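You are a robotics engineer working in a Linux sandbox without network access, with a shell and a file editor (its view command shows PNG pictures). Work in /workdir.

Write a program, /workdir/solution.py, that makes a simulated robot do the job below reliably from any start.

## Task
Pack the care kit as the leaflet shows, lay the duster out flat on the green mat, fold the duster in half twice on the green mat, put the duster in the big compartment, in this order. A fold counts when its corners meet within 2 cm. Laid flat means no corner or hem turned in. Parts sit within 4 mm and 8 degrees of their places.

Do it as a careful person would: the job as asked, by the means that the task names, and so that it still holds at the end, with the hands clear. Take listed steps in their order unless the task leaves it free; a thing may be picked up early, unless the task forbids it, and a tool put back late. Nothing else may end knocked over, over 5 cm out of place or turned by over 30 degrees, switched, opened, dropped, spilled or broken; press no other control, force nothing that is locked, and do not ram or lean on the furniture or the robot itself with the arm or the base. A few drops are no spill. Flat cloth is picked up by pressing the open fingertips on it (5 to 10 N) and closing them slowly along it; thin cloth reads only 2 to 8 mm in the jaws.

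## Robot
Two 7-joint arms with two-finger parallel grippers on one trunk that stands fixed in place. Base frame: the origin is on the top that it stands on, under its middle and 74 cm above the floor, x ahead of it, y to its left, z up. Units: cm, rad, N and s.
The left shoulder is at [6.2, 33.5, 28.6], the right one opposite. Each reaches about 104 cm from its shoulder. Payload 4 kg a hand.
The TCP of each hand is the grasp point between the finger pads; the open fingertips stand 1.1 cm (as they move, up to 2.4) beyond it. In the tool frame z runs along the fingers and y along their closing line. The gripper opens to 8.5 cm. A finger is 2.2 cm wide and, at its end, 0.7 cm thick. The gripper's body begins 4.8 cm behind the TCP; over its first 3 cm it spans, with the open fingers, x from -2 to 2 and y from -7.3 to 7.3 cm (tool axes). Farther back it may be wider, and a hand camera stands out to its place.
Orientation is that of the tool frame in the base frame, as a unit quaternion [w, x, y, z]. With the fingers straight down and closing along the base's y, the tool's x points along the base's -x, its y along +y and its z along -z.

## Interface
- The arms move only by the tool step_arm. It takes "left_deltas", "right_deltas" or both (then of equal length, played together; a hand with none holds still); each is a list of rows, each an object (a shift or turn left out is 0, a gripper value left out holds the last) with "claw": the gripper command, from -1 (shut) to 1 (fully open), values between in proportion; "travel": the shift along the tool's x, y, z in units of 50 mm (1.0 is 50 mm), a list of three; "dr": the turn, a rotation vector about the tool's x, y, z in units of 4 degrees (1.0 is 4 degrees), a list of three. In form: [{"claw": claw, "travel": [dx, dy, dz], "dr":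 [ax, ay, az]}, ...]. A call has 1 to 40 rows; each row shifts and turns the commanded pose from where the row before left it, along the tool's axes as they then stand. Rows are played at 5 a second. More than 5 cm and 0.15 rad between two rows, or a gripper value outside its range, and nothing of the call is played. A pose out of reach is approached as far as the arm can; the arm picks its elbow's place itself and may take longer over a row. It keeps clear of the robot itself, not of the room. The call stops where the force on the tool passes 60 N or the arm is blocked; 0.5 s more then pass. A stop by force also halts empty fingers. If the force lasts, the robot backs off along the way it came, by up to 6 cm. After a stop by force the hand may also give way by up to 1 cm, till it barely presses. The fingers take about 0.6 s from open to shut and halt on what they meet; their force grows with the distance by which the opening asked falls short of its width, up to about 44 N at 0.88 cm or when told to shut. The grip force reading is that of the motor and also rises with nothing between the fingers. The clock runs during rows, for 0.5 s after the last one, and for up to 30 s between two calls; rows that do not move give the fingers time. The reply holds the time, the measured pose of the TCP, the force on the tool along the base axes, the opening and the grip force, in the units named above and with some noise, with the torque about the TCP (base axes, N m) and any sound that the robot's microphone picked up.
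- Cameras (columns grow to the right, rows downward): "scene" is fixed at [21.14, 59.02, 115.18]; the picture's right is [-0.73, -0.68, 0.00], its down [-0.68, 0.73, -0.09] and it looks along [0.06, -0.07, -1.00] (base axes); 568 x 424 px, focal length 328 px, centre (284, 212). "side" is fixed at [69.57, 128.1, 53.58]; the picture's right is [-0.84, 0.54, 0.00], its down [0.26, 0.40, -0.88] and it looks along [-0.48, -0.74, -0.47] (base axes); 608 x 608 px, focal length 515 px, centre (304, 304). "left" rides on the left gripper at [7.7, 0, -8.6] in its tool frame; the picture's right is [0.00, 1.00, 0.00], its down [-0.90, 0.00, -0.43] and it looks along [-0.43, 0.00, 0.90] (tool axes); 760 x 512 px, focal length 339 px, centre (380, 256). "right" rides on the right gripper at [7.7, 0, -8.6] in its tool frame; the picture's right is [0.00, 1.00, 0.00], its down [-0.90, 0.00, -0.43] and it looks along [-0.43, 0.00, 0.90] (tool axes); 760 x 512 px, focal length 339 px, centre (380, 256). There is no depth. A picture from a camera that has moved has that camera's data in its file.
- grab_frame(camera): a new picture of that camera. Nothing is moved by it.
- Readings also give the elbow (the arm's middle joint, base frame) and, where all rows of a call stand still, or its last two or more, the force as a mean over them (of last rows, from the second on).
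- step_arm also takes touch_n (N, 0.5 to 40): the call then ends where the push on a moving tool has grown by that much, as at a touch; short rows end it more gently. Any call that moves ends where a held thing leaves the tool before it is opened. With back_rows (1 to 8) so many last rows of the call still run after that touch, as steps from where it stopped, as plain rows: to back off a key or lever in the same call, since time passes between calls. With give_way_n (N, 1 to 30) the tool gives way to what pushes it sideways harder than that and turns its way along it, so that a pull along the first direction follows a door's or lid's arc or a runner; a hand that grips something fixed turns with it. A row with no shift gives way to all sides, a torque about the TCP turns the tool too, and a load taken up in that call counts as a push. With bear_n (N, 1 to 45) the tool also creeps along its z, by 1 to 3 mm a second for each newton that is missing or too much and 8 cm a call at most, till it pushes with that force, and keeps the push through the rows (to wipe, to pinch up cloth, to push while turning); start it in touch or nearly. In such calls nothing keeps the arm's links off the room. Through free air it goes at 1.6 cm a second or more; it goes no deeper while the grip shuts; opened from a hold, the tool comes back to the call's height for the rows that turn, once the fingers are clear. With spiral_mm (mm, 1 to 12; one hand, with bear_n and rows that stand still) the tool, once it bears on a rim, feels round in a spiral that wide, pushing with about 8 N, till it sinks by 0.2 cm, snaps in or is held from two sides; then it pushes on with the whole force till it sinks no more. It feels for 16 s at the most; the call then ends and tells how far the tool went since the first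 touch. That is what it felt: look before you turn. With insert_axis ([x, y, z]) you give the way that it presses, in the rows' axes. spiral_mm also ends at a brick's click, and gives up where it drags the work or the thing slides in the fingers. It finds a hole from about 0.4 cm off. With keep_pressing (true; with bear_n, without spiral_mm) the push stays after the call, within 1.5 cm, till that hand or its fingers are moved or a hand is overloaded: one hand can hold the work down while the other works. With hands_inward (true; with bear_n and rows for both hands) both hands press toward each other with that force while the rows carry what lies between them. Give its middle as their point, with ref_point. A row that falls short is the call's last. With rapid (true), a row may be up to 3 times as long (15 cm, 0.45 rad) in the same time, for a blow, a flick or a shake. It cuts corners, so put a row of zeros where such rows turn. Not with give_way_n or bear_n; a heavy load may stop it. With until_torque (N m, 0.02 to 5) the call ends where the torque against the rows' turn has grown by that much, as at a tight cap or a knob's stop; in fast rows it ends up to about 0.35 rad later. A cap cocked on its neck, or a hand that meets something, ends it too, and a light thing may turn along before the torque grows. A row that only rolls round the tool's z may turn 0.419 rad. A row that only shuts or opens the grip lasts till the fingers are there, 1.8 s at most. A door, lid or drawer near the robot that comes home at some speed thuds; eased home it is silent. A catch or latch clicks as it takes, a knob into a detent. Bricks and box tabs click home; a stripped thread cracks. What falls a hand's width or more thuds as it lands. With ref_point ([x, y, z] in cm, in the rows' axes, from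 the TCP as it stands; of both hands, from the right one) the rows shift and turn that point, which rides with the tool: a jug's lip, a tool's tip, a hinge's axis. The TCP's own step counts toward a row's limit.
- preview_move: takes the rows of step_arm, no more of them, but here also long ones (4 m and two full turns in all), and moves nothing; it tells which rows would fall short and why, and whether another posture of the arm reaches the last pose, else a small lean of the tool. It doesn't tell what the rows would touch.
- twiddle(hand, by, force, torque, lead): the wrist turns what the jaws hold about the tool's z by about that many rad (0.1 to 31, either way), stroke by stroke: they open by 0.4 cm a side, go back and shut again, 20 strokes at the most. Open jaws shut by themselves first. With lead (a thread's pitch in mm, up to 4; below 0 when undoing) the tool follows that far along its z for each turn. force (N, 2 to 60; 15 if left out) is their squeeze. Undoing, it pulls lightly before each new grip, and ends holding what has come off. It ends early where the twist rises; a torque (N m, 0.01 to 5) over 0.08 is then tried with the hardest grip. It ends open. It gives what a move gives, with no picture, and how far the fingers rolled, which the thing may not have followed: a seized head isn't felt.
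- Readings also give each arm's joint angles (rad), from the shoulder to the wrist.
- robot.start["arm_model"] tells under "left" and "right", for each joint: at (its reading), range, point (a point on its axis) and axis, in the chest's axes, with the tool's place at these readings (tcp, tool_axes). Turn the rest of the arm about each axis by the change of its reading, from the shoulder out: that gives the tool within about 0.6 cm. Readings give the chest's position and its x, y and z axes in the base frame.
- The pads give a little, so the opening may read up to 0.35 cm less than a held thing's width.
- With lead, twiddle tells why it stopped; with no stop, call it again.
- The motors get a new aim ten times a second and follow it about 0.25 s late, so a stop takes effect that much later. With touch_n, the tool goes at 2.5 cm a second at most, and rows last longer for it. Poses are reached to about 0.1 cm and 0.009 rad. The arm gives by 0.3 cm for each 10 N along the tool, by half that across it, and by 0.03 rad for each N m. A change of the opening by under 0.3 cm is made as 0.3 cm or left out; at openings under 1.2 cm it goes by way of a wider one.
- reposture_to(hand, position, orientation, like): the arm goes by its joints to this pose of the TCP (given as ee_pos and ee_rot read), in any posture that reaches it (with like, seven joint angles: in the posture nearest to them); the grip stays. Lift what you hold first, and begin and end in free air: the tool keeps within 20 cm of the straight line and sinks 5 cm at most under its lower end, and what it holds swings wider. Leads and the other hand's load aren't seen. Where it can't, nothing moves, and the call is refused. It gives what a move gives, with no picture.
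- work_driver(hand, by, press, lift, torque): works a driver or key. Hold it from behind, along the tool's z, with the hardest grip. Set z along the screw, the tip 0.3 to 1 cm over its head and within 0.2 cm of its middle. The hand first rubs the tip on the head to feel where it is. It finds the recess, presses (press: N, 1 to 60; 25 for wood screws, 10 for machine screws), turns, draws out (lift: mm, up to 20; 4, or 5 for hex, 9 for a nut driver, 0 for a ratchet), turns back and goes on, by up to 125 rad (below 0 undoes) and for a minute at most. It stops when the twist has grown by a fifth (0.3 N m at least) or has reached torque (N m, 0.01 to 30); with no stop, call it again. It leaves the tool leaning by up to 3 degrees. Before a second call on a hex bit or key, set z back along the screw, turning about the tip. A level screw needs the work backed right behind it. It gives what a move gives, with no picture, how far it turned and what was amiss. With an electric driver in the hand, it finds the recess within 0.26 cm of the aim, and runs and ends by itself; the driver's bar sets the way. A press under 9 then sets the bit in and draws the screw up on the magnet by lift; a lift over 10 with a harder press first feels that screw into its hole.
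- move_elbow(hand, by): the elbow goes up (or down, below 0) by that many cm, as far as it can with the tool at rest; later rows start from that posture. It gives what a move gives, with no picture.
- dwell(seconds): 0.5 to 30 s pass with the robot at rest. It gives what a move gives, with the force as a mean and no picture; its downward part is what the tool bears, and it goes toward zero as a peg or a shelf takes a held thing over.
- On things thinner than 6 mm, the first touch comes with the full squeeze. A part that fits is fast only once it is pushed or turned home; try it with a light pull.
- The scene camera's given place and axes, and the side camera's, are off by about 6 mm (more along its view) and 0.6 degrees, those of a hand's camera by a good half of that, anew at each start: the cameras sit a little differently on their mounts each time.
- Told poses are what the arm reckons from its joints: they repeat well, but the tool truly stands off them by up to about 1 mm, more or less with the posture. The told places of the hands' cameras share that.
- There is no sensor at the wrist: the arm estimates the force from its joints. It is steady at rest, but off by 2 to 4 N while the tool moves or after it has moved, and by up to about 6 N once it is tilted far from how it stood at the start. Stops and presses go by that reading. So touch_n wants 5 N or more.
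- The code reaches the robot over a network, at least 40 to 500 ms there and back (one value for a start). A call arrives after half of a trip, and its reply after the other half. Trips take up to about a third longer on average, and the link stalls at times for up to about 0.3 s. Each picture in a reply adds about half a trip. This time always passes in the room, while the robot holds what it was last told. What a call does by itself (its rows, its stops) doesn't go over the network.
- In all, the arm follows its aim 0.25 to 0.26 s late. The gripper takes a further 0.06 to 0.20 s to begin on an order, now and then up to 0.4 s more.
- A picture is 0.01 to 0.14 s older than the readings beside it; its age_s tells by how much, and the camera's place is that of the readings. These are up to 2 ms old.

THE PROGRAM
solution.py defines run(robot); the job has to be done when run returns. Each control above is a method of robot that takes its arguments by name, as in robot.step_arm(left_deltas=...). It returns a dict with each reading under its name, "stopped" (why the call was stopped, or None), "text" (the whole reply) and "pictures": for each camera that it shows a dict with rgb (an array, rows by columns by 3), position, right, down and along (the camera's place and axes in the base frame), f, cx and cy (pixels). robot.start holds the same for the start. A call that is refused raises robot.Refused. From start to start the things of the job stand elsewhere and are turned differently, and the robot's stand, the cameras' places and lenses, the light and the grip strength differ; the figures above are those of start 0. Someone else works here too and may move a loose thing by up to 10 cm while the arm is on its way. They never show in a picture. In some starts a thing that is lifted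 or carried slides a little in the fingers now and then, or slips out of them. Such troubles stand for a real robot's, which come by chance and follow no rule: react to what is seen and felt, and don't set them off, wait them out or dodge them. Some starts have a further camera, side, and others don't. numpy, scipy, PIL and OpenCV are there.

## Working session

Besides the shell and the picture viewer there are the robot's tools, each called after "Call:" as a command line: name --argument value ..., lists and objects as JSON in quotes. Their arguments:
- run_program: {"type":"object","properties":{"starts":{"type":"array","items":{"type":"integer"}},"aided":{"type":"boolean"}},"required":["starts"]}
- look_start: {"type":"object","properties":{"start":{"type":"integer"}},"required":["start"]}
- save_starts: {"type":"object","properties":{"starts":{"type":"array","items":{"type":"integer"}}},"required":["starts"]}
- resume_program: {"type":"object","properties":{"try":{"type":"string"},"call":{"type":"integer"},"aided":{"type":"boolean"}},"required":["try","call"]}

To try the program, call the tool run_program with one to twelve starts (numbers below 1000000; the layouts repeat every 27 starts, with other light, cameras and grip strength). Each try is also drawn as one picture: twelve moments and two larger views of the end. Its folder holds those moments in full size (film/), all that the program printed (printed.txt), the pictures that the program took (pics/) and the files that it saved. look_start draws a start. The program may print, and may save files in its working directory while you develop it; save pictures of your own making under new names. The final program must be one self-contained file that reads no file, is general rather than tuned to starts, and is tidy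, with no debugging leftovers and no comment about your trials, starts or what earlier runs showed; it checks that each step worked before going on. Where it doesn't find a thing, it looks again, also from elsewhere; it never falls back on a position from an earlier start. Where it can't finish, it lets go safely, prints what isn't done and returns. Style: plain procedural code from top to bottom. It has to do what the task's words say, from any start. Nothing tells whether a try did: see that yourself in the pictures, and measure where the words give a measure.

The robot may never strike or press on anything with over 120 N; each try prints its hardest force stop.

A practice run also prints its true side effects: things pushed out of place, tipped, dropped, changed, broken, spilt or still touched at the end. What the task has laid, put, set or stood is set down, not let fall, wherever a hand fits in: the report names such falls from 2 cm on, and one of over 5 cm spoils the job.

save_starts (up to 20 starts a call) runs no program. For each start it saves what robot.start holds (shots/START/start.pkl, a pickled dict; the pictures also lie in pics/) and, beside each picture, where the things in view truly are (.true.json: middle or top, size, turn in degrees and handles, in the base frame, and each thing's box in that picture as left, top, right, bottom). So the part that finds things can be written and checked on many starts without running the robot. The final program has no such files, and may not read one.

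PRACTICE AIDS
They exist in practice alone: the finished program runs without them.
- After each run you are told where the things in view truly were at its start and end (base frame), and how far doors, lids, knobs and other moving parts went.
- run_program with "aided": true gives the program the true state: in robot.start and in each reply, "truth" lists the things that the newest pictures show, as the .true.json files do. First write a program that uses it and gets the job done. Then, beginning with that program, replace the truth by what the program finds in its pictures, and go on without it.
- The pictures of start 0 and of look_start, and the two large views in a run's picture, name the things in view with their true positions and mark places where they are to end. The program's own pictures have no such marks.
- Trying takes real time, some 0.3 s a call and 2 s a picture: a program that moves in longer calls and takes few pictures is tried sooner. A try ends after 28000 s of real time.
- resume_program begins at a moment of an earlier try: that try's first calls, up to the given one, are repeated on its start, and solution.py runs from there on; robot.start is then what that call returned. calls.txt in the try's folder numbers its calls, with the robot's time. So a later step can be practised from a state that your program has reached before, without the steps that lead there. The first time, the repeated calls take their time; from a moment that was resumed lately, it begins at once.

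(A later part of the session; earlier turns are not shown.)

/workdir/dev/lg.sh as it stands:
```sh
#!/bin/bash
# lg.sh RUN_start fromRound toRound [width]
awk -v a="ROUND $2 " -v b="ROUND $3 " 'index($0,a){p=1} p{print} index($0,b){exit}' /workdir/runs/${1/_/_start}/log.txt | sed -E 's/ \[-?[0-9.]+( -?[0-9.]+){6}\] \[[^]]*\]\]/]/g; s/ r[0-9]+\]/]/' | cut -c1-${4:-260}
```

```bash
cd /workdir && dev/lg.sh 065_109 10 12 300 | grep -v "shape\|elbow\|8.5[0-9]\]}" ; echo; dev/lg.sh 065_115 5 7 250 | grep -v "shape\|elbow"
```

```text
[132 t366] ROUND 10 fold1
[133 t372] move {left: [[25.12 54.02 12.47 -4.69 0.00 0.00] [-0.06 0.22 -0.05 -0.00 0.00 0.00] [-0.20 0.80 1.30] 5.04]} None
[134 t375] move {right: [[25.80 27.51 12.47 -1.55 0.00 0.00] [-0.00 -0.04 -0.17 0.00 0.00 -0.01] [1.60 -1.20 -0.40] 4.99]} None
[136 t382] move {left: [[25.12 54.02 7.47 -4.69 0.00 0.00] [-0.05 -0.03 0.01 0.01 0.00 0.00] [0.40 0.90 1.10] 5.04], right: [[25.80 27.51 7.47 -1.55 0.00 0.00] [-0.05 -0.06 -0.13 0.00 -0.00 -0.01] [1.70 0.20 1.10] 4.99]} None
[137 t383] move {left: [[25.12 54.02 2.47 -4.69 0.00 0.00] [0.02 0.01 0.01 0.01 0.00 0.00] [0.00 0.10 2.60] 5.04], right: [[25.80 27.51 2.47 -1.55 0.00 0.00] [-0.03 -0.08 -0.01 0.00 0.00 -0.01] [0.50 -0.10 4.10] 4.99]} None
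[138 t394] move {left: [[25.12 54.02 2.57 -4.69 0.00 0.00] [0.03 0.08 0.24 -0.00 0.00 0.01] [-1.80 0.10 7.60] 0.24], right: [[25.80 27.51 2.57 -1.55 0.00 0.00] [0.07 0.14 0.20 -0.00 -0.00 0.00] [0.60 -0.40 6.30] 0.24]} None
[138 t394] pinched {left: [0.24 7.60 0.26], right: [0.24 6.30 0.22]}
[139 t395] move {left: [[25.12 54.02 5.05 -4.69 0.00 0.00] [-0.07 -0.01 0.03 -0.00 0.00 0.01] [0.00 0.20 0.60] 0.24], right: [[25.80 27.51 5.05 -1.55 0.00 0.00] [-0.02 -0.08 -0.42 -0.00 -0.00 -0.01] [-0.10 0.10 0.50] 0.24]} None
[139 t395] HOLD lifted {left: [0.24 [10.95 11.95]], right: [0.24 [12.96 13.21]]}
[140 t400] move {left: [[33.75 54.22 3.24 -4.71 -0.60 0.00] [0.09 0.07 -0.05 0.00 -0.00 0.00] [-1.30 0.10 1.90] 0.24], right: [[33.57 27.45 3.34 -1.57 -0.51 0.11] [-0.06 0.01 0.15 0.00 0.00 0.00] [0.10 -0.60 -0.80] 0.24]} None
[141 t411] move {left: [[15.10 31.51 6.76 -3.14 -0.12 0.79] [0.50 1.87 1.41 0.00 -0.13 -0.25] [-0.50 -0.10 0.20] 0.20], right: [[41.36 32.19 7.26 0.00 0.00 0.43] [-0.02 1.11 1.29 0.00 0.00 -0.05] [-1.10 0.30 0.30] 0.24]} None
[141 t411] SHORT {left: [[15.10 31.51 6.76 -3.14 -0.12 0.79] [15.60 33.38 8.17 -3.14 -0.26 0.53] [-0.10 1.21 -1.46 2.53 0.87 1.44 -2.24]], right: [[41.36 32.19 7.26 0.00 0.00 0.43] [41.34 33.30 8.55 0.00 0.00 0.38] [0.83 1.09 -0.47 0.92 0.27 0.86 2.01]]} None left hand out of reach, approached as fa
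[142 t414] move {left: [[16.15 35.08 3.70 -3.14 -0.50 -0.23] [-0.61 -1.76 4.16 0.00 0.26 0.80] [-0.90 -1.90 0.20] 0.20], right: [[32.60 33.41 3.90 0.00 -0.13 0.33] [4.89 0.05 4.56 -0.00 0.03 0.01] [1.00 0.50 0.30] 0.24]} None
[142 t414] SHORT {left: [[16.15 35.08 3.70 -3.14 -0.50 -0.23] [15.54 33.32 7.86 -3.14 -0.24 0.57] [0.00 1.00 -1.21 2.53 0.87 1.22 -2.09]], right: [[32.60 33.41 3.90 0.00 -0.13 0.33] [37.49 33.46 8.46 0.00 -0.10 0.33] [0.82 1.14 -0.59 0.86 0.32 0.99 1.97]]} None left hand out of reach, approached as 
[144 t418] move {left: [[16.45 31.18 17.11 -3.14 -0.24 0.57] [-0.09 0.09 0.03 0.00 0.00 -0.00] [-0.50 -2.20 -0.80] 2.99], right: [[38.01 32.21 18.22 0.00 -0.15 0.31] [-0.05 -0.02 -0.03 -0.00 -0.00 0.01] [0.90 0.20 -1.10] 3.04]} None
[145 t422] move {right: [[32.14 -17.91 21.99 -1.57 -0.06 -0.04] [-0.06 0.05 -0.27 -0.00 -0.01 0.01] [-0.50 -0.30 0.60] 3.04]} None
[150 t437] SEEN 1 0 open 0.50 top 2.40 dist [1.86 29.63 29.31 28.50 28.21 0.67] z [1.20 0.30 -0.50 -0.30] mid [9.88 0.12] [[12.60 44.00 1.20] [13.70 42.50 0.30] [42.20 42.60 -0.50] [41.90 43.20 -0.30]]
[150 t437] ROUND 11 fold2
[150 t437] rim 29.11 43.06
[155 t459] move {left: [[42.51 43.25 1.38 -0.25 -0.26 -1.02] [0.21 -0.38 0.17 -0.01 0.00 -0.00] [-1.80 -2.70 2.00] 0.29], right: [[42.51 28.92 1.38 -2.89 -0.26 1.02] [-0.03 0.18 0.26 -0.00 0.01 0.00] [1.10 7.60 0.20] 0.20]} None
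[155 t459] HOLD corners {left: [0.29 [1.72 2.30]], right: [0.20 [11.35 11.86]]}
[156 t469] move {left: [[12.88 44.38 3.17 -2.92 0.00 -1.05] [0.15 -0.26 0.05 -0.00 0.00 -0.01] [-0.70 -2.60 3.60] 0.24], right: [[12.51 29.93 3.05 -0.22 -0.21 1.09] [0.38 0.06 0.40 -0.03 0.03 0.02] [-2.00 6.60 -1.70] 0.20]} None
[156 t469] DUSTER held [[13.40 43.90 0.30] [13.60 43.20 0.30] [13.00 43.50 2.90] [13.90 44.20 3.00]] 0.25 top 3.20
[158 t473] move {left: [[12.88 47.85 11.16 -2.92 0.00 -1.05] [0.18 0.03 0.02 -0.00 0.00 0.00] [-2.50 1.40 1.20] 2.16], right: [[13.18 26.42 10.84 -0.22 -0.21 1.09] [0.38 -0.33 0.23 -0.04 0.02 0.02] [-1.40 1.40 -0.20] 2.20]} None
[159 t477] move {right: [[32.14 -17.91 21.99 -1.57 -0.06 -0.04] [-0.81 -0.96 -0.50 -0.03 -0.01 0.01] [0.30 1.20 0.60] 2.20]} None
[159 t477] SHORT {right: [[32.14 -17.91 21.99 -1.57 -0.06 -0.04] [31.33 -18.87 21.49 -1.60 -0.07 -0.02] [-0.53 0.41 -1.33 2.02 0.41 1.12 0.54]]} None 
[165 t495] SEEN 2 0 open 0.26 top 2.10 dist [0.92 0.40 0.63 1.08 1.36 0.28] z [0.30 0.30 1.00 0.80] mid [-4.52 0.97] [[13.40 44.10 0.30] [13.60 43.20 0.30] [13.00 44.10 1.00] [12.80 44.30 0.80]]
[165 t495] ROUND 12 put

[77 t193] ROUND 5 slide
[78 t198] move {left: [[15.27 46.30 12.72 -1.40 -0.20 -0.26] [0.02 -0.02 0.16 -0.00 -0.00 0.00] [1.10 -0.50 -0.70] 0.00]} None
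[79 t201] move {right: [[18.10 27.80 12.83 -1.40 -0.11 0.06] [0.07 0.11 -0.24 -0.00 -0.00 -0.01] [-0.50 0.40 0.40] 0.00]} None
[80 t202] move {left: [[15.27 46.30 7.72 -1.40 -0.20 -0.26] [-0.01 -0.01 0.13 -0.00 -0.00 0.00] [-1.10 -0.10 0.90] 0.00], right: [[18.10 27.80 7.83 -1.40 -0.11 0.06] [0.05 0.03 -0.25 -0.00 -0.00 -0.01] [-1.30 0.10 0.10] 0.00]} None
[81 t204] move {left: [[15.27 46.30 2.72 -1.40 -0.20 -0.26] [0.01 -0.06 0.15 -0.00 -0.00 0.00] [0.10 0.10 -1.10] 0.00], right: [[18.10 27.80 2.83 -1.40 -0.11 0.06] [0.11 -0.02 -0.01 -0.00 -0.00 -0.01] [-0.70 -1.90 3.40] 0.00]} None
[82 t206] move {left: [[18.69 47.19 2.79 -1.57 -0.17 -0.16] [-0.40 -0.41 0.00 0.00 -0.02 -0.01] [-5.00 -3.60 12.40] 0.00], right: [[18.57 28.76 2.83 -1.57 -0.12 0.03] [0.06 0.00 -0.10 0.00 -0.00 -0.01] [-1.90 -3.90 8.80] 0.00]} None
[82 t206] DUSTER slid [[40.90 25.40 0.30] [36.30 54.50 0.30] [11.00 51.80 0.90] [11.50 23.00 0.30]] 0.93 top 2.30
[83 t207] move {left: [[18.69 47.19 11.79 -1.57 -0.17 -0.16] [-0.10 -0.17 -0.48 -0.00 -0.00 0.00] [-0.30 -0.70 -1.20] 0.00], right: [[18.57 28.76 11.83 -1.57 -0.12 0.03] [0.05 0.00 -0.50 0.00 -0.00 -0.00] [-1.20 -0.60 0.80] 0.00]} None
[84 t210] move {right: [[32.11 -17.88 21.99 -1.57 -0.05 -0.05] [-0.02 0.01 -0.29 -0.00 -0.00 -0.01] [-0.60 -0.40 0.10] 0.00]} None
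[85 t213] move {left: [[32.27 51.74 34.97 -1.57 -0.12 -0.10] [-0.03 -0.17 -0.47 0.00 -0.01 -0.00] [0.20 0.70 -0.30] 8.48]} None
[87 t217] move {left: [[36.04 12.48 35.00 -3.14 -0.02 0.01] [-0.19 -0.18 -0.50 0.00 -0.00 -0.00] [1.00 -0.70 -1.70] 8.48]} None
[88 t217] SEEN 0 0 open 0.93 top 2.30 dist [29.46 39.87 29.69 25.22 40.14 28.90] z [0.30 0.30 0.90 0.30] mid [2.41 0.89] [[40.90 25.40 0.30] [36.30 54.50 0.30] [11.20 52.00 0.90] [11.30 23.10 0.30]]
[88 t217] ROUND 6 smooth
[89 t218] move {right: [[32.11 -17.88 21.99 -1.57 -0.05 -0.05] [-0.02 0.02 -0.29 -0.00 -0.00 -0.01] [-0.50 -0.30 -0.20] 0.00]} None
[90 t222] move {left: [[16.36 43.89 13.19 -1.57 -0.26 -0.27] [-0.21 -0.13 -0.52 0.00 -0.00 -0.00] [-0.20 -0.70 -1.00] 0.00]} None
[91 t224] move {left: [[16.36 43.89 8.19 -1.57 -0.26 -0.27] [-0.15 -0.16 -0.50 -0.00 -0.01 -0.00] [-0.60 0.70 0.60] 0.00]} None
[92 t225] move {left: [[16.36 43.89 3.19 -1.57 -0.26 -0.27] [-0.15 -0.21 -0.37 -0.00 -0.00 0.00] [1.30 -0.30 4.80] 0.00]} None
[93 t227] move {left: [[11.09 43.56 2.56 -1.57 -0.26 -0.43] [0.31 0.12 0.25 -0.01 0.01 0.00] [12.60 2.00 22.00] 0.00]} None
[94 t228] move {left: [[11.09 43.56 2.56 -1.57 -0.26 -0.43] [0.14 0.11 0.26 -0.01 -0.00 -0.00] [5.40 -2.10 6.70] 0.00]} None
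[95 t230] move {left: [[11.09 43.56 12.56 -1.57 -0.26 -0.43] [-0.04 0.05 0.07 -0.00 -0.00 0.00] [0.50 -1.50 -2.10] 0.00]} None
[95 t230] DUSTER smoothed [11. 43.] [-1. -0.] [[39.10 26.50 0.30] [34.50 54.80 0.30] [5.60 51.00 0.80] [10.80 22.30 0.30]] 0.97 top 1.30
[96 t231] move {left: [[15.69 50.44 13.30 -1.57 -0.10 -0.17] [0.03 0.18 0.01 -0.00 -0.00 -0.00] [-0.60 0.20 -2.10] 0.00]} None
[97 t232] move {left: [[15.69 50.44 8.30 -1.57 -0.10 -0.17] [-0.02 0.06 0.03 -0.00 -0.00 -0.00] [0.10 0.10 -0.90] 0.00]} None
[98 t234] move {left: [[15.69 50.44 3.30 -1.57 -0.10 -0.17] [-0.03 0.05 0.04 -0.00 -0.00 -0.00] [0.90 -2.10 -0.50] 0.00]} None
[99 t236] move {left: [[10.42 49.99 2.75 -1.57 -0.10 -0.27] [0.01 0.07 0.20 0.00 0.00 0.00] [-0.10 -0.50 5.30] 0.00]} None
[100 t237] move {left: [[10.42 49.99 2.75 -1.57 -0.10 -0.27] [0.01 0.07 0.19 0.00 0.00 -0.00] [0.40 -0.20 9.50] 0.00]} None
[101 t238] move {left: [[10.42 49.99 12.75 -1.57 -0.10 -0.27] [-0.01 0.06 -0.01 -0.00 -0.00 0.00] [0.30 -1.60 -1.20] 0.00]} None
[101 t238] DUSTER smoothed [10. 49.] [-1. -0.] [[39.10 26.50 0.30] [34.50 54.80 0.30] [5.60 50.90 0.80] [10.80 22.30 0.30]] 0.97 top 1.30
[102 t241] move {left: [[36.24 48.28 13.35 -1.57 0.00 0.00] [-0.07 0.06 -0.05 0.00 -0.00 -0.00] [-0.60 0.00 -0.70] 0.00]} None
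[103 t243] move {left: [[36.24 48.28 8.35 -1.57 0.00 0.00] [0.05 0.02 -0.08 0.00 -0.00 -0.00] [-1.00 -0.40 -1.50] 0.00]} None
[104 t244] move {left: [[36.24 48.28 3.35 -1.57 0.00 0.00] [-0.05 -0.05 -0.08 0.00 -0.01 -0.00] [-0.80 -2.50 -0.70] 0.00]} None
[105 t247] move {left: [[35.56 53.54 2.85 -1.57 0.00 0.00] [-0.03 0.02 -0.15 0.00 -0.01 -0.00] [-0.40 -1.20 -1.40] 0.00]} None
[106 t248] move {left: [[35.56 53.54 2.85 -1.57 0.00 0.00] [0.02 0.04 -0.28 0.00 -0.00 -0.00] [-0.70 -0.70 8.00] 0.00]} None
[107 t249] move {left: [[35.56 53.54 12.85 -1.57 0.00 0.00] [-0.02 -0.02 -0.71 0.00 -0.00 -0.00] [1.60 -0.30 -1.30] 0.00]} None
[107 t249] DUSTER smoothed [36. 53.] [-0.  1.] [[39.10 26.50 0.30] [34.50 54.80 0.30] [5.60 50.90 0.80] [10.80 22.30 0.30]] 0.97 top 1.30
[108 t251] move {left: [[17.07 46.29 13.25 -1.57 -0.16 -0.24] [-0.05 0.04 -0.57 -0.00 0.00 -0.00] [-0.10 1.40 -1.90] 0.00]} None
[109 t252] move {left: [[17.07 46.29 8.25 -1.57 -0.16 -0.24] [-0.07 -0.02 -0.65 0.00 -0.00 -0.01] [-0.60 -0.70 -1.50] 0.00]} None
[110 t253] move {left: [[17.07 46.29 3.25 -1.57 -0.16 -0.24] [-0.07 -0.04 -0.44 0.00 -0.00 -0.00] [0.70 -0.90 6.60] 0.00]} None
[111 t256] move {left: [[16.25 51.30 2.82 -1.57 -0.10 -0.13] [-0.11 -0.43 -0.04 -0.01 -0.00 -0.01] [1.50 -7.70 16.80] 0.00]} None
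[112 t257] move {left: [[16.25 51.30 2.82 -1.57 -0.10 -0.13] [-0.13 -0.24 -0.04 -0.01 -0.00 -0.01] [-0.80 -6.00 7.40] 0.00]} None
[113 t258] move {left: [[16.25 51.30 12.82 -1.57 -0.10 -0.13] [-0.03 0.04 -0.24 -0.00 -0.00 -0.00] [0.00 -0.20 -2.00] 0.00]} None
[113 t258] DUSTER smoothed [16. 51.] [-0.  1.] [[36.00 28.80 0.30] [34.40 57.30 0.10] [5.00 55.60 0.80] [9.00 26.80 0.30]] 0.94 top 1.80
[114 t260] move {left: [[12.60 38.90 12.93 -1.57 -0.52 -0.33] [-0.05 0.08 -0.22 0.00 -0.00 0.00] [2.30 -0.50 -1.80] 0.00]} None
[115 t261] move {left: [[12.60 38.90 7.93 -1.57 -0.52 -0.33] [-0.07 0.10 -0.27 0.00 -0.01 -0.00] [1.60 -2.80 -0.70] 0.00]} None
[116 t262] move {left: [[12.60 38.90 2.93 -1.57 -0.52 -0.33] [-0.08 0.11 -0.15 0.00 -0.00 -0.00] [2.00 -1.70 4.50] 0.00]} None
[117 t265] move {left: [[11.14 44.43 2.60 -1.57 -0.16 -0.44] [-0.11 -0.33 0.32 -0.01 -0.01 -0.02] [0.60 -5.30 16.90] 0.00]} None
[118 t266] move {left: [[11.14 44.43 2.60 -1.57 -0.16 -0.44] [-0.10 -0.28 0.33 -0.00 -0.00 -0.02] [-1.00 -6.20 12.30] 0.00]} None
[119 t267] move {left: [[11.14 44.43 12.60 -1.57 -0.16 -0.44] [0.05 0.25 -0.08 -0.01 -0.00 0.00] [-0.30 -1.60 -2.00] 0.00]} None
[119 t267] DUSTER smoothed [11. 43.] [-0.  1.] [[34.40 28.20 0.30] [34.40 57.30 0.10] [5.10 55.70 0.80] [6.90 32.00 0.30]] 0.87 top 3.60
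[120 t270] move {left: [[28.00 72.00 28.00 -2.20 0.00 0.00] [0.21 0.25 -0.09 -0.00 -0.01 -0.00] [-0.30 0.80 -1.60] 0.00]} None
[121 t274] move {right: [[16.44 36.59 13.19 -1.57 -0.36 0.09] [0.11 0.05 -0.45 -0.01 -0.00 -0.01] [-0.80 -1.00 0.30] 0.00]} None
[122 t275] move {right: [[16.39 36.69 8.21 -1.57 -0.34 0.05] [0.10 -0.01 -0.52 -0.00 -0.00 -0.01] [-0.80 0.10 -0.40] 0.00]} None
[123 t277] move {right: [[16.39 36.69 3.21 -1.57 -0.34 0.05] [0.03 0.02 -0.46 -0.00 -0.00 -0.00] [-0.60 0.50 -0.50] 0.00]} None
[124 t279] move {right: [[12.06 35.84 2.09 -1.57 -0.82 0.13] [0.39 0.10 0.20 -0.00 -0.01 0.00] [4.30 -1.40 3.80] 0.00]} None
[125 t280] move {right: [[12.06 35.84 2.09 -1.57 -0.82 0.13] [0.30 0.10 0.19 -0.00 -0.01 0.00] [3.40 -0.80 4.40] 0.00]} None
[126 t281] move {right: [[12.22 35.78 11.88 -1.57 -0.93 0.17] [0.13 0.14 -9.49 -0.01 0.10 -0.03] [1.70 -1.00 -0.50] 0.00]} None
[126 t281] SHORT {right: [[12.22 35.78 11.88 -1.57 -0.93 0.17] [12.35 35.92 2.39 -1.58 -0.83 0.13] [1.12 1.46 -0.15 0.45 -0.65 1.50 0.55]]} None right hand out of reach, approached as far as the arm can: row 1 (row 1: the arm would meet the robot's b
[126 t281] DUSTER smoothed [11. 36.] [-1. -0.] [[29.80 26.70 0.30] [34.40 55.90 0.30] [5.00 55.90 0.80] [5.90 32.10 0.30]] 0.85 top 3.80
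[127 t282] move {right: [[32.11 -17.88 21.99 -1.57 -0.05 -0.05] [-19.75 53.82 -19.55 -0.00 -0.78 0.18] [1.70 -0.80 -0.50] 0.00]} None
[127 t282] SHORT {right: [[32.11 -17.88 21.99 -1.57 -0.05 -0.05] [12.36 35.94 2.44 -1.58 -0.83 0.13] [1.12 1.46 -0.15 0.45 -0.65 1.50 0.55]]} None right hand out of reach, approached as far as the arm can: row 1 (row 1: the arm would meet the robot's
[128 t285] move {left: [[32.27 51.74 34.97 -1.57 -0.12 -0.10] [0.13 0.24 -0.11 0.00 -0.00 -0.00] [0.40 -0.80 -1.20] 8.51]} None
[130 t289] move {left: [[36.04 12.48 35.00 -3.14 -0.02 0.01] [0.00 0.19 -0.11 -0.00 -0.00 -0.00] [0.30 0.90 -2.20] 8.51]} None
[131 t289] SEEN 0 0 open 0.85 top 3.80 dist [29.56 38.31 24.50 29.40 37.13 23.82] z [0.30 0.30 0.80 0.30] mid [-3.74 4.79] [[29.80 26.70 0.30] [34.40 55.90 0.30] [5.00 55.90 0.80] [5.90 32.10 0.30]]
[131 t289] ROUND 7 left
```

```bash
cd /workdir && wc -l src/*.py && cat src/head.py src/motion.py src/main.py
```

```text
  604 src/cloth.py
   17 src/head.py
   48 src/kin.py
  210 src/kit.py
   34 src/main.py
  272 src/motion.py
   35 src/move0.py
  313 src/pack.py
  118 src/see.py
 1651 total
import collections
import contextlib
import functools
import itertools

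import cv2
import numpy as np
from scipy import ndimage, optimize
from scipy.spatial import distance
from scipy.spatial.transform import Rotation

HANDS = ("left", "right")
S = {}


class Unfinished(Exception):
    """A step that could not be done."""

# ---------------------------------------------------------------- poses and moves
# A pose is [x, y, z, yaw, lean_x, lean_y]: the fingers point down, tipped toward the lean by its length in rad.
# At yaw 0 the hand camera looks toward +x and the fingers close along y.

UPPER_ARM, FOREARM, WRIST, TIP = 42.1, 31.4, 31.0, 2.35
HAND_SPOTS = np.array([[0, 0, -WRIST], [0, 0, -23], [0, 0, -16], [0, 0, -9], [0, 4, -6], [0, -4, -6], [7.7, 0, -8.6], [0, 0, 0]])
OFF_COLUMN = np.array([17, 15, 13.5, 10.5, 9.3, 9.3, 10.5, 7.5])
RADII = np.array([6.5, 6, 5.5, 4.8, 3, 3, 4, 2] + [6.5] * 6)


def rot(v):
    return Rotation.from_rotvec(np.asarray(v, float)).as_matrix()


def rotvec(R):
    return Rotation.from_matrix(R).as_rotvec()


def unit(v):
    v = np.asarray(v, float)
    return v / (np.linalg.norm(v) + 1e-12)


def heading(angle):
    return np.array([np.cos(angle), np.sin(angle)])


def bearing(v):
    return np.arctan2(v[1], v[0])


def wrap(angle, period=2 * np.pi):
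    return (angle + period / 2) % period - period / 2


def pose(xy, z, yaw, lean=(0, 0)):
    return np.array([xy[0], xy[1], z, yaw, lean[0], lean[1]], float)


def raised(p, dz):
    return p + [0, 0, dz, 0, 0, 0]


def shifted(p, xy):
    return p + [xy[0], xy[1], 0, 0, 0, 0]


def axes(p):
    return rot([p[5], -p[4], 0]) @ rot([0, 0, p[3]]) @ np.diag([-1.0, 1.0, -1.0])


def place_of(numbers):
    """The place for a shift and a rotation vector, six numbers in all."""
    place = np.eye(4)
    place[:3, :3], place[:3, 3] = rot(numbers[3:]), numbers[:3]
    return place


def flat_place(xy, z, yaw):
    return place_of([xy[0], xy[1], z, 0, 0, yaw])


def carried(place, points):
    return np.asarray(points, float) @ place[:3, :3].T + place[:3, 3]


def fingertips(gap):
    """How far the fingertips stand beyond the TCP at this opening."""
    return np.sqrt(5.7 ** 2 - (gap / 2 - 0.6) ** 2) - 3.3


def tips_of(p):
    return p[:3] + TIP * axes(p)[:, 2]


def tool_place(p):
    place = np.eye(4)
    place[:3, :3], place[:3, 3] = axes(p), p[:3]
    return place


def pose_of(xyz, R, yaw_near):
    lean = unit(R[:2, 2]) * np.arctan2(np.linalg.norm(R[:2, 2]), -R[2, 2])
    yaw = bearing(-(rot([-lean[1], lean[0], 0]) @ R)[:, 0])
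    return pose(xyz, xyz[2], yaw_near + wrap(yaw - yaw_near), lean)


def measured(hand):
    """The pose that the arm reports, with the yaw unwound to match its last joint."""
    reply = S["reply"]
    xyz = np.array(reply[hand + "_ee_pos"])
    R = Rotation.from_quat(np.roll(reply[hand + "_ee_rot"], -1)).as_matrix()
    joint = reply[hand + "_joint angles"][6] * (-1 if hand == "left" else 1)
    return pose_of(xyz, R, bearing(xyz - WRIST * R[:, 2] - S["shoulder"][hand]) - np.pi + joint)


def opening(hand):
    return S["reply"][hand + "_opening"]


def force(hand):
    return np.array(S["reply"][hand + "_contact_force"])


def rows_along(poses, gaps=None):
    """step_arm rows that lead through the poses, one row for each after the first."""
    rows = []
    for i in range(1, len(poses)):
        R = axes(poses[i - 1])
        row = {"travel": (R.T @ (poses[i][:3] - poses[i - 1][:3]) / 5).tolist(),
               "dr": (rotvec(R.T @ axes(poses[i])) / np.radians(4)).tolist()}
        if gaps is not None:
            row["claw"] = float(np.clip(gaps[i - 1] / 4.25 - 1, -1, 1))
        rows.append(row)
    return rows


def move(paths, step=4.0, gap=None, **options):
    """Plays straight legs through each hand's waypoints, the hands in step. Tells whether no stop came."""
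    paths = {h: np.vstack([S["aim"][h], p]) for h, p in paths.items()}
    dense = {h: [p[0]] for h, p in paths.items()}
    for leg in range(1, len(next(iter(paths.values())))):
        count = max(1, int(np.ceil(row_count(np.array([p[leg] - p[leg - 1] for p in paths.values()]), step).max() - 1e-6)))
        while max(np.linalg.norm(rotvec(axes(a).T @ axes(b))) for p in paths.values()
                  for a, b in itertools.pairwise(np.linspace(p[leg - 1], p[leg], count + 1))) > 0.148:
            count += 1
        for h, p in paths.items():
            dense[h] += list(np.linspace(p[leg - 1], p[leg], count + 1)[1:])
    total = len(next(iter(dense.values()))) - 1
    gaps = None if gap is None else np.interp(np.linspace(0, 1, total), np.linspace(0, 1, np.size(gap)), np.ravel(gap))
    rows = {h: rows_along(d, gaps) for h, d in dense.items()}
    for first in range(0, total, 40):
        S["reply"] = S["robot"].step_arm(**{h + "_deltas": r[first:first + 40] for h, r in rows.items()}, **options)
        short = False
        for h in paths:
            S["aim"][h] = dense[h][min(first + 40, total)]
            off = measured(h) - S["aim"][h]
            short |= np.linalg.norm(off[:3]) > 1.2 or np.abs(off[3:]).max() > 0.08
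        log("move", {h: (S["aim"][h], measured(h) - S["aim"][h], force(h), opening(h), S["reply"][h + "_joint angles"], S["reply"][h + "_elbow"]) for h in paths}, S["reply"]["stopped"])  # DEV
        trace({h: (dense[h][first:first + 41], S["reply"][h + "_joint angles"]) for h in paths})  # DEV
        if S["reply"]["stopped"] or short:
            log("SHORT", {h: (S["aim"][h], measured(h), S["reply"][h + "_joint angles"]) for h in paths}, S["reply"]["stopped"], remarks())  # DEV
            for h in paths:
                S["aim"][h] = measured(h)
            return False
    return True


def grip(hands, gap):
    for _ in range(2):
        S["reply"] = S["robot"].step_arm(**{h + "_deltas": [{"claw": float(np.clip(gap / 4.25 - 1, -1, 1))}] for h in hands})
        if not S["reply"]["stopped"]:
            return
        log("GRIP STOP", S["reply"]["stopped"], remarks())  # DEV
        S["aim"].update({h: measured(h) for h in hands})


def other(hand):
    return HANDS[hand == "left"]


def placed(poses, spots):
    """Where the spots of the tool lie at each of the poses."""
    zero = np.zeros(len(poses))
    R = (Rotation.from_rotvec(np.c_[poses[:, 5], -poses[:, 4], zero]) * Rotation.from_rotvec(np.c_[zero, zero, poses[:, 3]])).as_matrix()
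    return poses[:, None, :3] + (np.asarray(spots) * [-1, 1, -1]) @ R.transpose(0, 2, 1)


def skeleton(hand, poses):
    """Points along the arm at each pose, with the elbow up: the wrist comes first and the elbow last."""
    spots, top = placed(poses, HAND_SPOTS), S["shoulder"][hand]
    wrist = spots[:, 0]
    reach = np.linalg.norm(wrist - top, axis=1, keepdims=True)
    out = (wrist - top) / reach
    up = ([0, 0, 1] - out * out[:, 2:]) / np.sqrt(1.0001 - out[:, 2:] ** 2)
    along = np.clip((UPPER_ARM ** 2 - FOREARM ** 2 + reach ** 2) / (2 * reach), 0, UPPER_ARM)
    elbow = top + along * out + np.sqrt(UPPER_ARM ** 2 - along ** 2) * up
    links = [end + (elbow - end) * share for end, share in ((top, 0.25), (top, 0.5), (top, 0.75), (wrist, 0.33), (wrist, 0.67), (top, 1))]
    return np.concatenate([spots, np.stack(links, 1)], 1)


def strain(hand, poses, beside):
    """For each pose, by how many cm it misses being easy: in reach, off the joints' ends, the left column and the other arm."""
    arm, top = skeleton(hand, poses), S["shoulder"][hand]
    wrist = arm[:, 0] - top
    reach = np.linalg.norm(wrist, axis=1)
    forward = np.sum((arm[:, -1] - top)[:, :2] * heading(bearing(wrist.T)).T, axis=1)
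    turn = np.abs(poses[:, 3] - bearing(wrist.T) + np.pi)
    spots = arm[:, :len(HAND_SPOTS)]
    bend = np.sum((arm[:, -1] - spots[:, 0]) * (spots[:, -1] - spots[:, 0]), axis=1) / FOREARM
    column = (OFF_COLUMN - np.linalg.norm(spots[..., :2] - S["shoulder"]["left"][:2], axis=2)) * (spots[..., 2] < 42)
    apart = distance.cdist(arm.reshape(-1, 3), skeleton(other(hand), beside[None])[0]).reshape(len(poses), len(RADII), -1)
    overlap = (RADII + RADII[:, None] - apart).max((1, 2))
    return np.maximum(0, [26.5 - reach, reach - 71.5, 6 - forward, 30 * (turn - 2.75), bend - 11, column.max(1), overlap]).sum(0)


def eased(hand, p, beside):
    """The pose, leaned about the fingertips as little as is needed to make it easy."""
    if strain(hand, p[None], beside)[0] == 0:
        return p
    best = p
    for size in (1.1, 0.25, 0.06):
        poses = np.tile(best, (121, 1))
        poses[:, 4:] += np.mgrid[-1:1:11j, -1:1:11j].reshape(2, -1).T * size
        poses[:, :3] += tips_of(p) - placed(poses, [(0, 0, TIP)])[:, 0]
        best = poses[np.argmin(strain(hand, poses, beside) + 4 * np.sum((poses[:, 4:] - p[4:]) ** 2, axis=1))]
    return best


def both_eased(poses):
    """The poses of one hand or of both, eased with the other hand where it will be."""
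    now = dict(S["aim"], **poses)
    for hand in sorted(poses, reverse=True) * len(poses):
        now[hand] = eased(hand, poses[hand], now[other(hand)])
    return {hand: now[hand] for hand in poses}


def glide(paths, step=4.0, **options):
    """Like move, but the hands lean on the way wherever they have to."""
    out = {h: [S["aim"][h]] for h in paths}
    full = {h: [S["aim"][h]] + list(p) for h, p in paths.items()}
    for leg in range(1, len(next(iter(full.values())))):
        spans = np.array([p[leg] - p[leg - 1] for p in full.values()])
        shares = np.linspace(0, 1, 1 + int(np.ceil(row_count(spans, 2.5).max() / 2 + 1e-6)))[1:]
        marks = [both_eased({h: p[leg - 1] + t * (p[leg] - p[leg - 1]) for h, p in full.items()}) for t in shares]
        marks = {h: np.array([out[h][-1]] + [m[h] for m in marks]) for h in paths}
        cost = np.r_[0, np.cumsum(np.max([row_count(np.diff(m, axis=0), step) for m in marks.values()], axis=0) + 1e-9)]
        at = np.linspace(0, cost[-1], int(np.ceil(cost[-1])) + 1)[1:]
        for h, m in marks.items():
            out[h] += list(np.column_stack([np.interp(at, cost, m[:, k]) for k in range(6)]))
    return move({h: p[1:] for h, p in out.items()}, step=4.9, **options)


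def row_count(spans, step):
    return np.maximum(np.linalg.norm(spans[:, :3], axis=1) / step, np.linalg.norm(spans[:, 3:], axis=1) / 0.135)


def joint_signs(hand):
    return np.array([1, 1, -1, 1, -1, 1, -1]) * np.where(np.arange(7) % 2, 1, 1 if hand == "right" else -1)


def chain(angles):
    """The turn made by joints that roll and bend in turn."""
    return functools.reduce(np.matmul, [rot((0, q, 0) if k % 2 else (0, 0, q)) for k, q in enumerate(angles)])


def raise_elbows():
    """Brings an elbow that has swung aside back over its arm. The hand has to be in free air."""
    for hand in HANDS:
        now, joints = measured(hand), S["reply"][hand + "_joint angles"]
        wrist, elbow = skeleton(hand, now[None])[0, [0, -1]] - S["shoulder"][hand]
        if np.linalg.norm(elbow + S["shoulder"][hand] - S["reply"][hand + "_elbow"]) > 7 and now[2] > 9:
            out, signs = unit(wrist[:2]), joint_signs(hand)
            like = [bearing(out), np.arctan2(elbow[:2] @ out, elbow[2]), 0, np.arccos(unit(elbow) @ unit(wrist - elbow))]
            roll, bend, spin = Rotation.from_matrix(chain(like).T @ chain(signs * joints)).as_euler("ZYZ")
            if abs(roll) > np.pi / 2:
                roll, bend, spin = wrap(roll + np.pi), -bend, wrap(spin + np.pi)
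            before = joints, S["reply"]["clock"], signs * (like + [roll, bend, spin])  # DEV
            with contextlib.suppress(S["robot"].Refused):
                S["reply"] = S["robot"].reposture_to(hand=hand, position=S["reply"][hand + "_ee_pos"], orientation=S["reply"][hand + "_ee_rot"],
                                                     like=(signs * (like + [roll, bend, spin])).tolist())
            S["aim"][hand] = measured(hand)
            log("elbow", hand, before, S["reply"][hand + "_joint angles"], elbow + S["shoulder"][hand] - S["reply"][hand + "_elbow"], remarks())  # DEV


def begin(robot):
    S.update(robot=robot, reply=robot.start, mount={}, white={}, shoulder={})
    for hand in HANDS:
        joints = np.add(robot.start["arm_model"][hand]["point"], robot.start["chest position"])
        S["shoulder"][hand] = np.r_[joints[0, :2], joints[1, 2]]
    S["aim"] = {hand: measured(hand) for hand in HANDS}

# ---------------------------------------------------------------- the job

def give_up():
    """Sets down what the hands hold, over the mat where that is known, and lifts them clear."""
    for hand in HANDS:
        if 0.12 < opening(hand) < 5 and S["reply"][hand + "_gripper_force"] > 5:
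            now = S["aim"][hand]
            spot = work_spot() if hand == "left" and "mat" in S else now[:2]
            fly(pose(spot, max(now[2], CLEAR_Z + 2.5), now[3]), hand)
            move({hand: [raised(S["aim"][hand], TIP + 0.5 - S["aim"][hand][2])]}, step=0.5, touch_n=6)
        grip([hand], min(8.5, opening(hand) + 2))
        glide({hand: [raised(S["aim"][hand], max(0, 20 - S["aim"][hand][2]))]})


def run(robot):
    robot = Counted(robot)  # DEV
    begin(robot)
    S.update(parts={}, packed=[])
    S["limit"] = LIMIT  # DEV
    undone = ["packing the kit", "laying out, folding and putting away the duster", "the last check of the kit"]
    try:
        park("right")
        note_parts(find_case())
        find_mat()
        for step in (pack_kit, duster_job, pack_kit):
            step()
            log("STEP DONE", step.__name__)  # DEV
            undone.pop(0)
        print("Done: the kit is packed, and the duster lies folded twice in the big compartment.")
    except (Unfinished, robot.Refused) as trouble:
        print(f"Stopped, as {trouble}. Not done: {'; '.join(undone)}.")
        with contextlib.suppress(robot.Refused):
            give_up()
```

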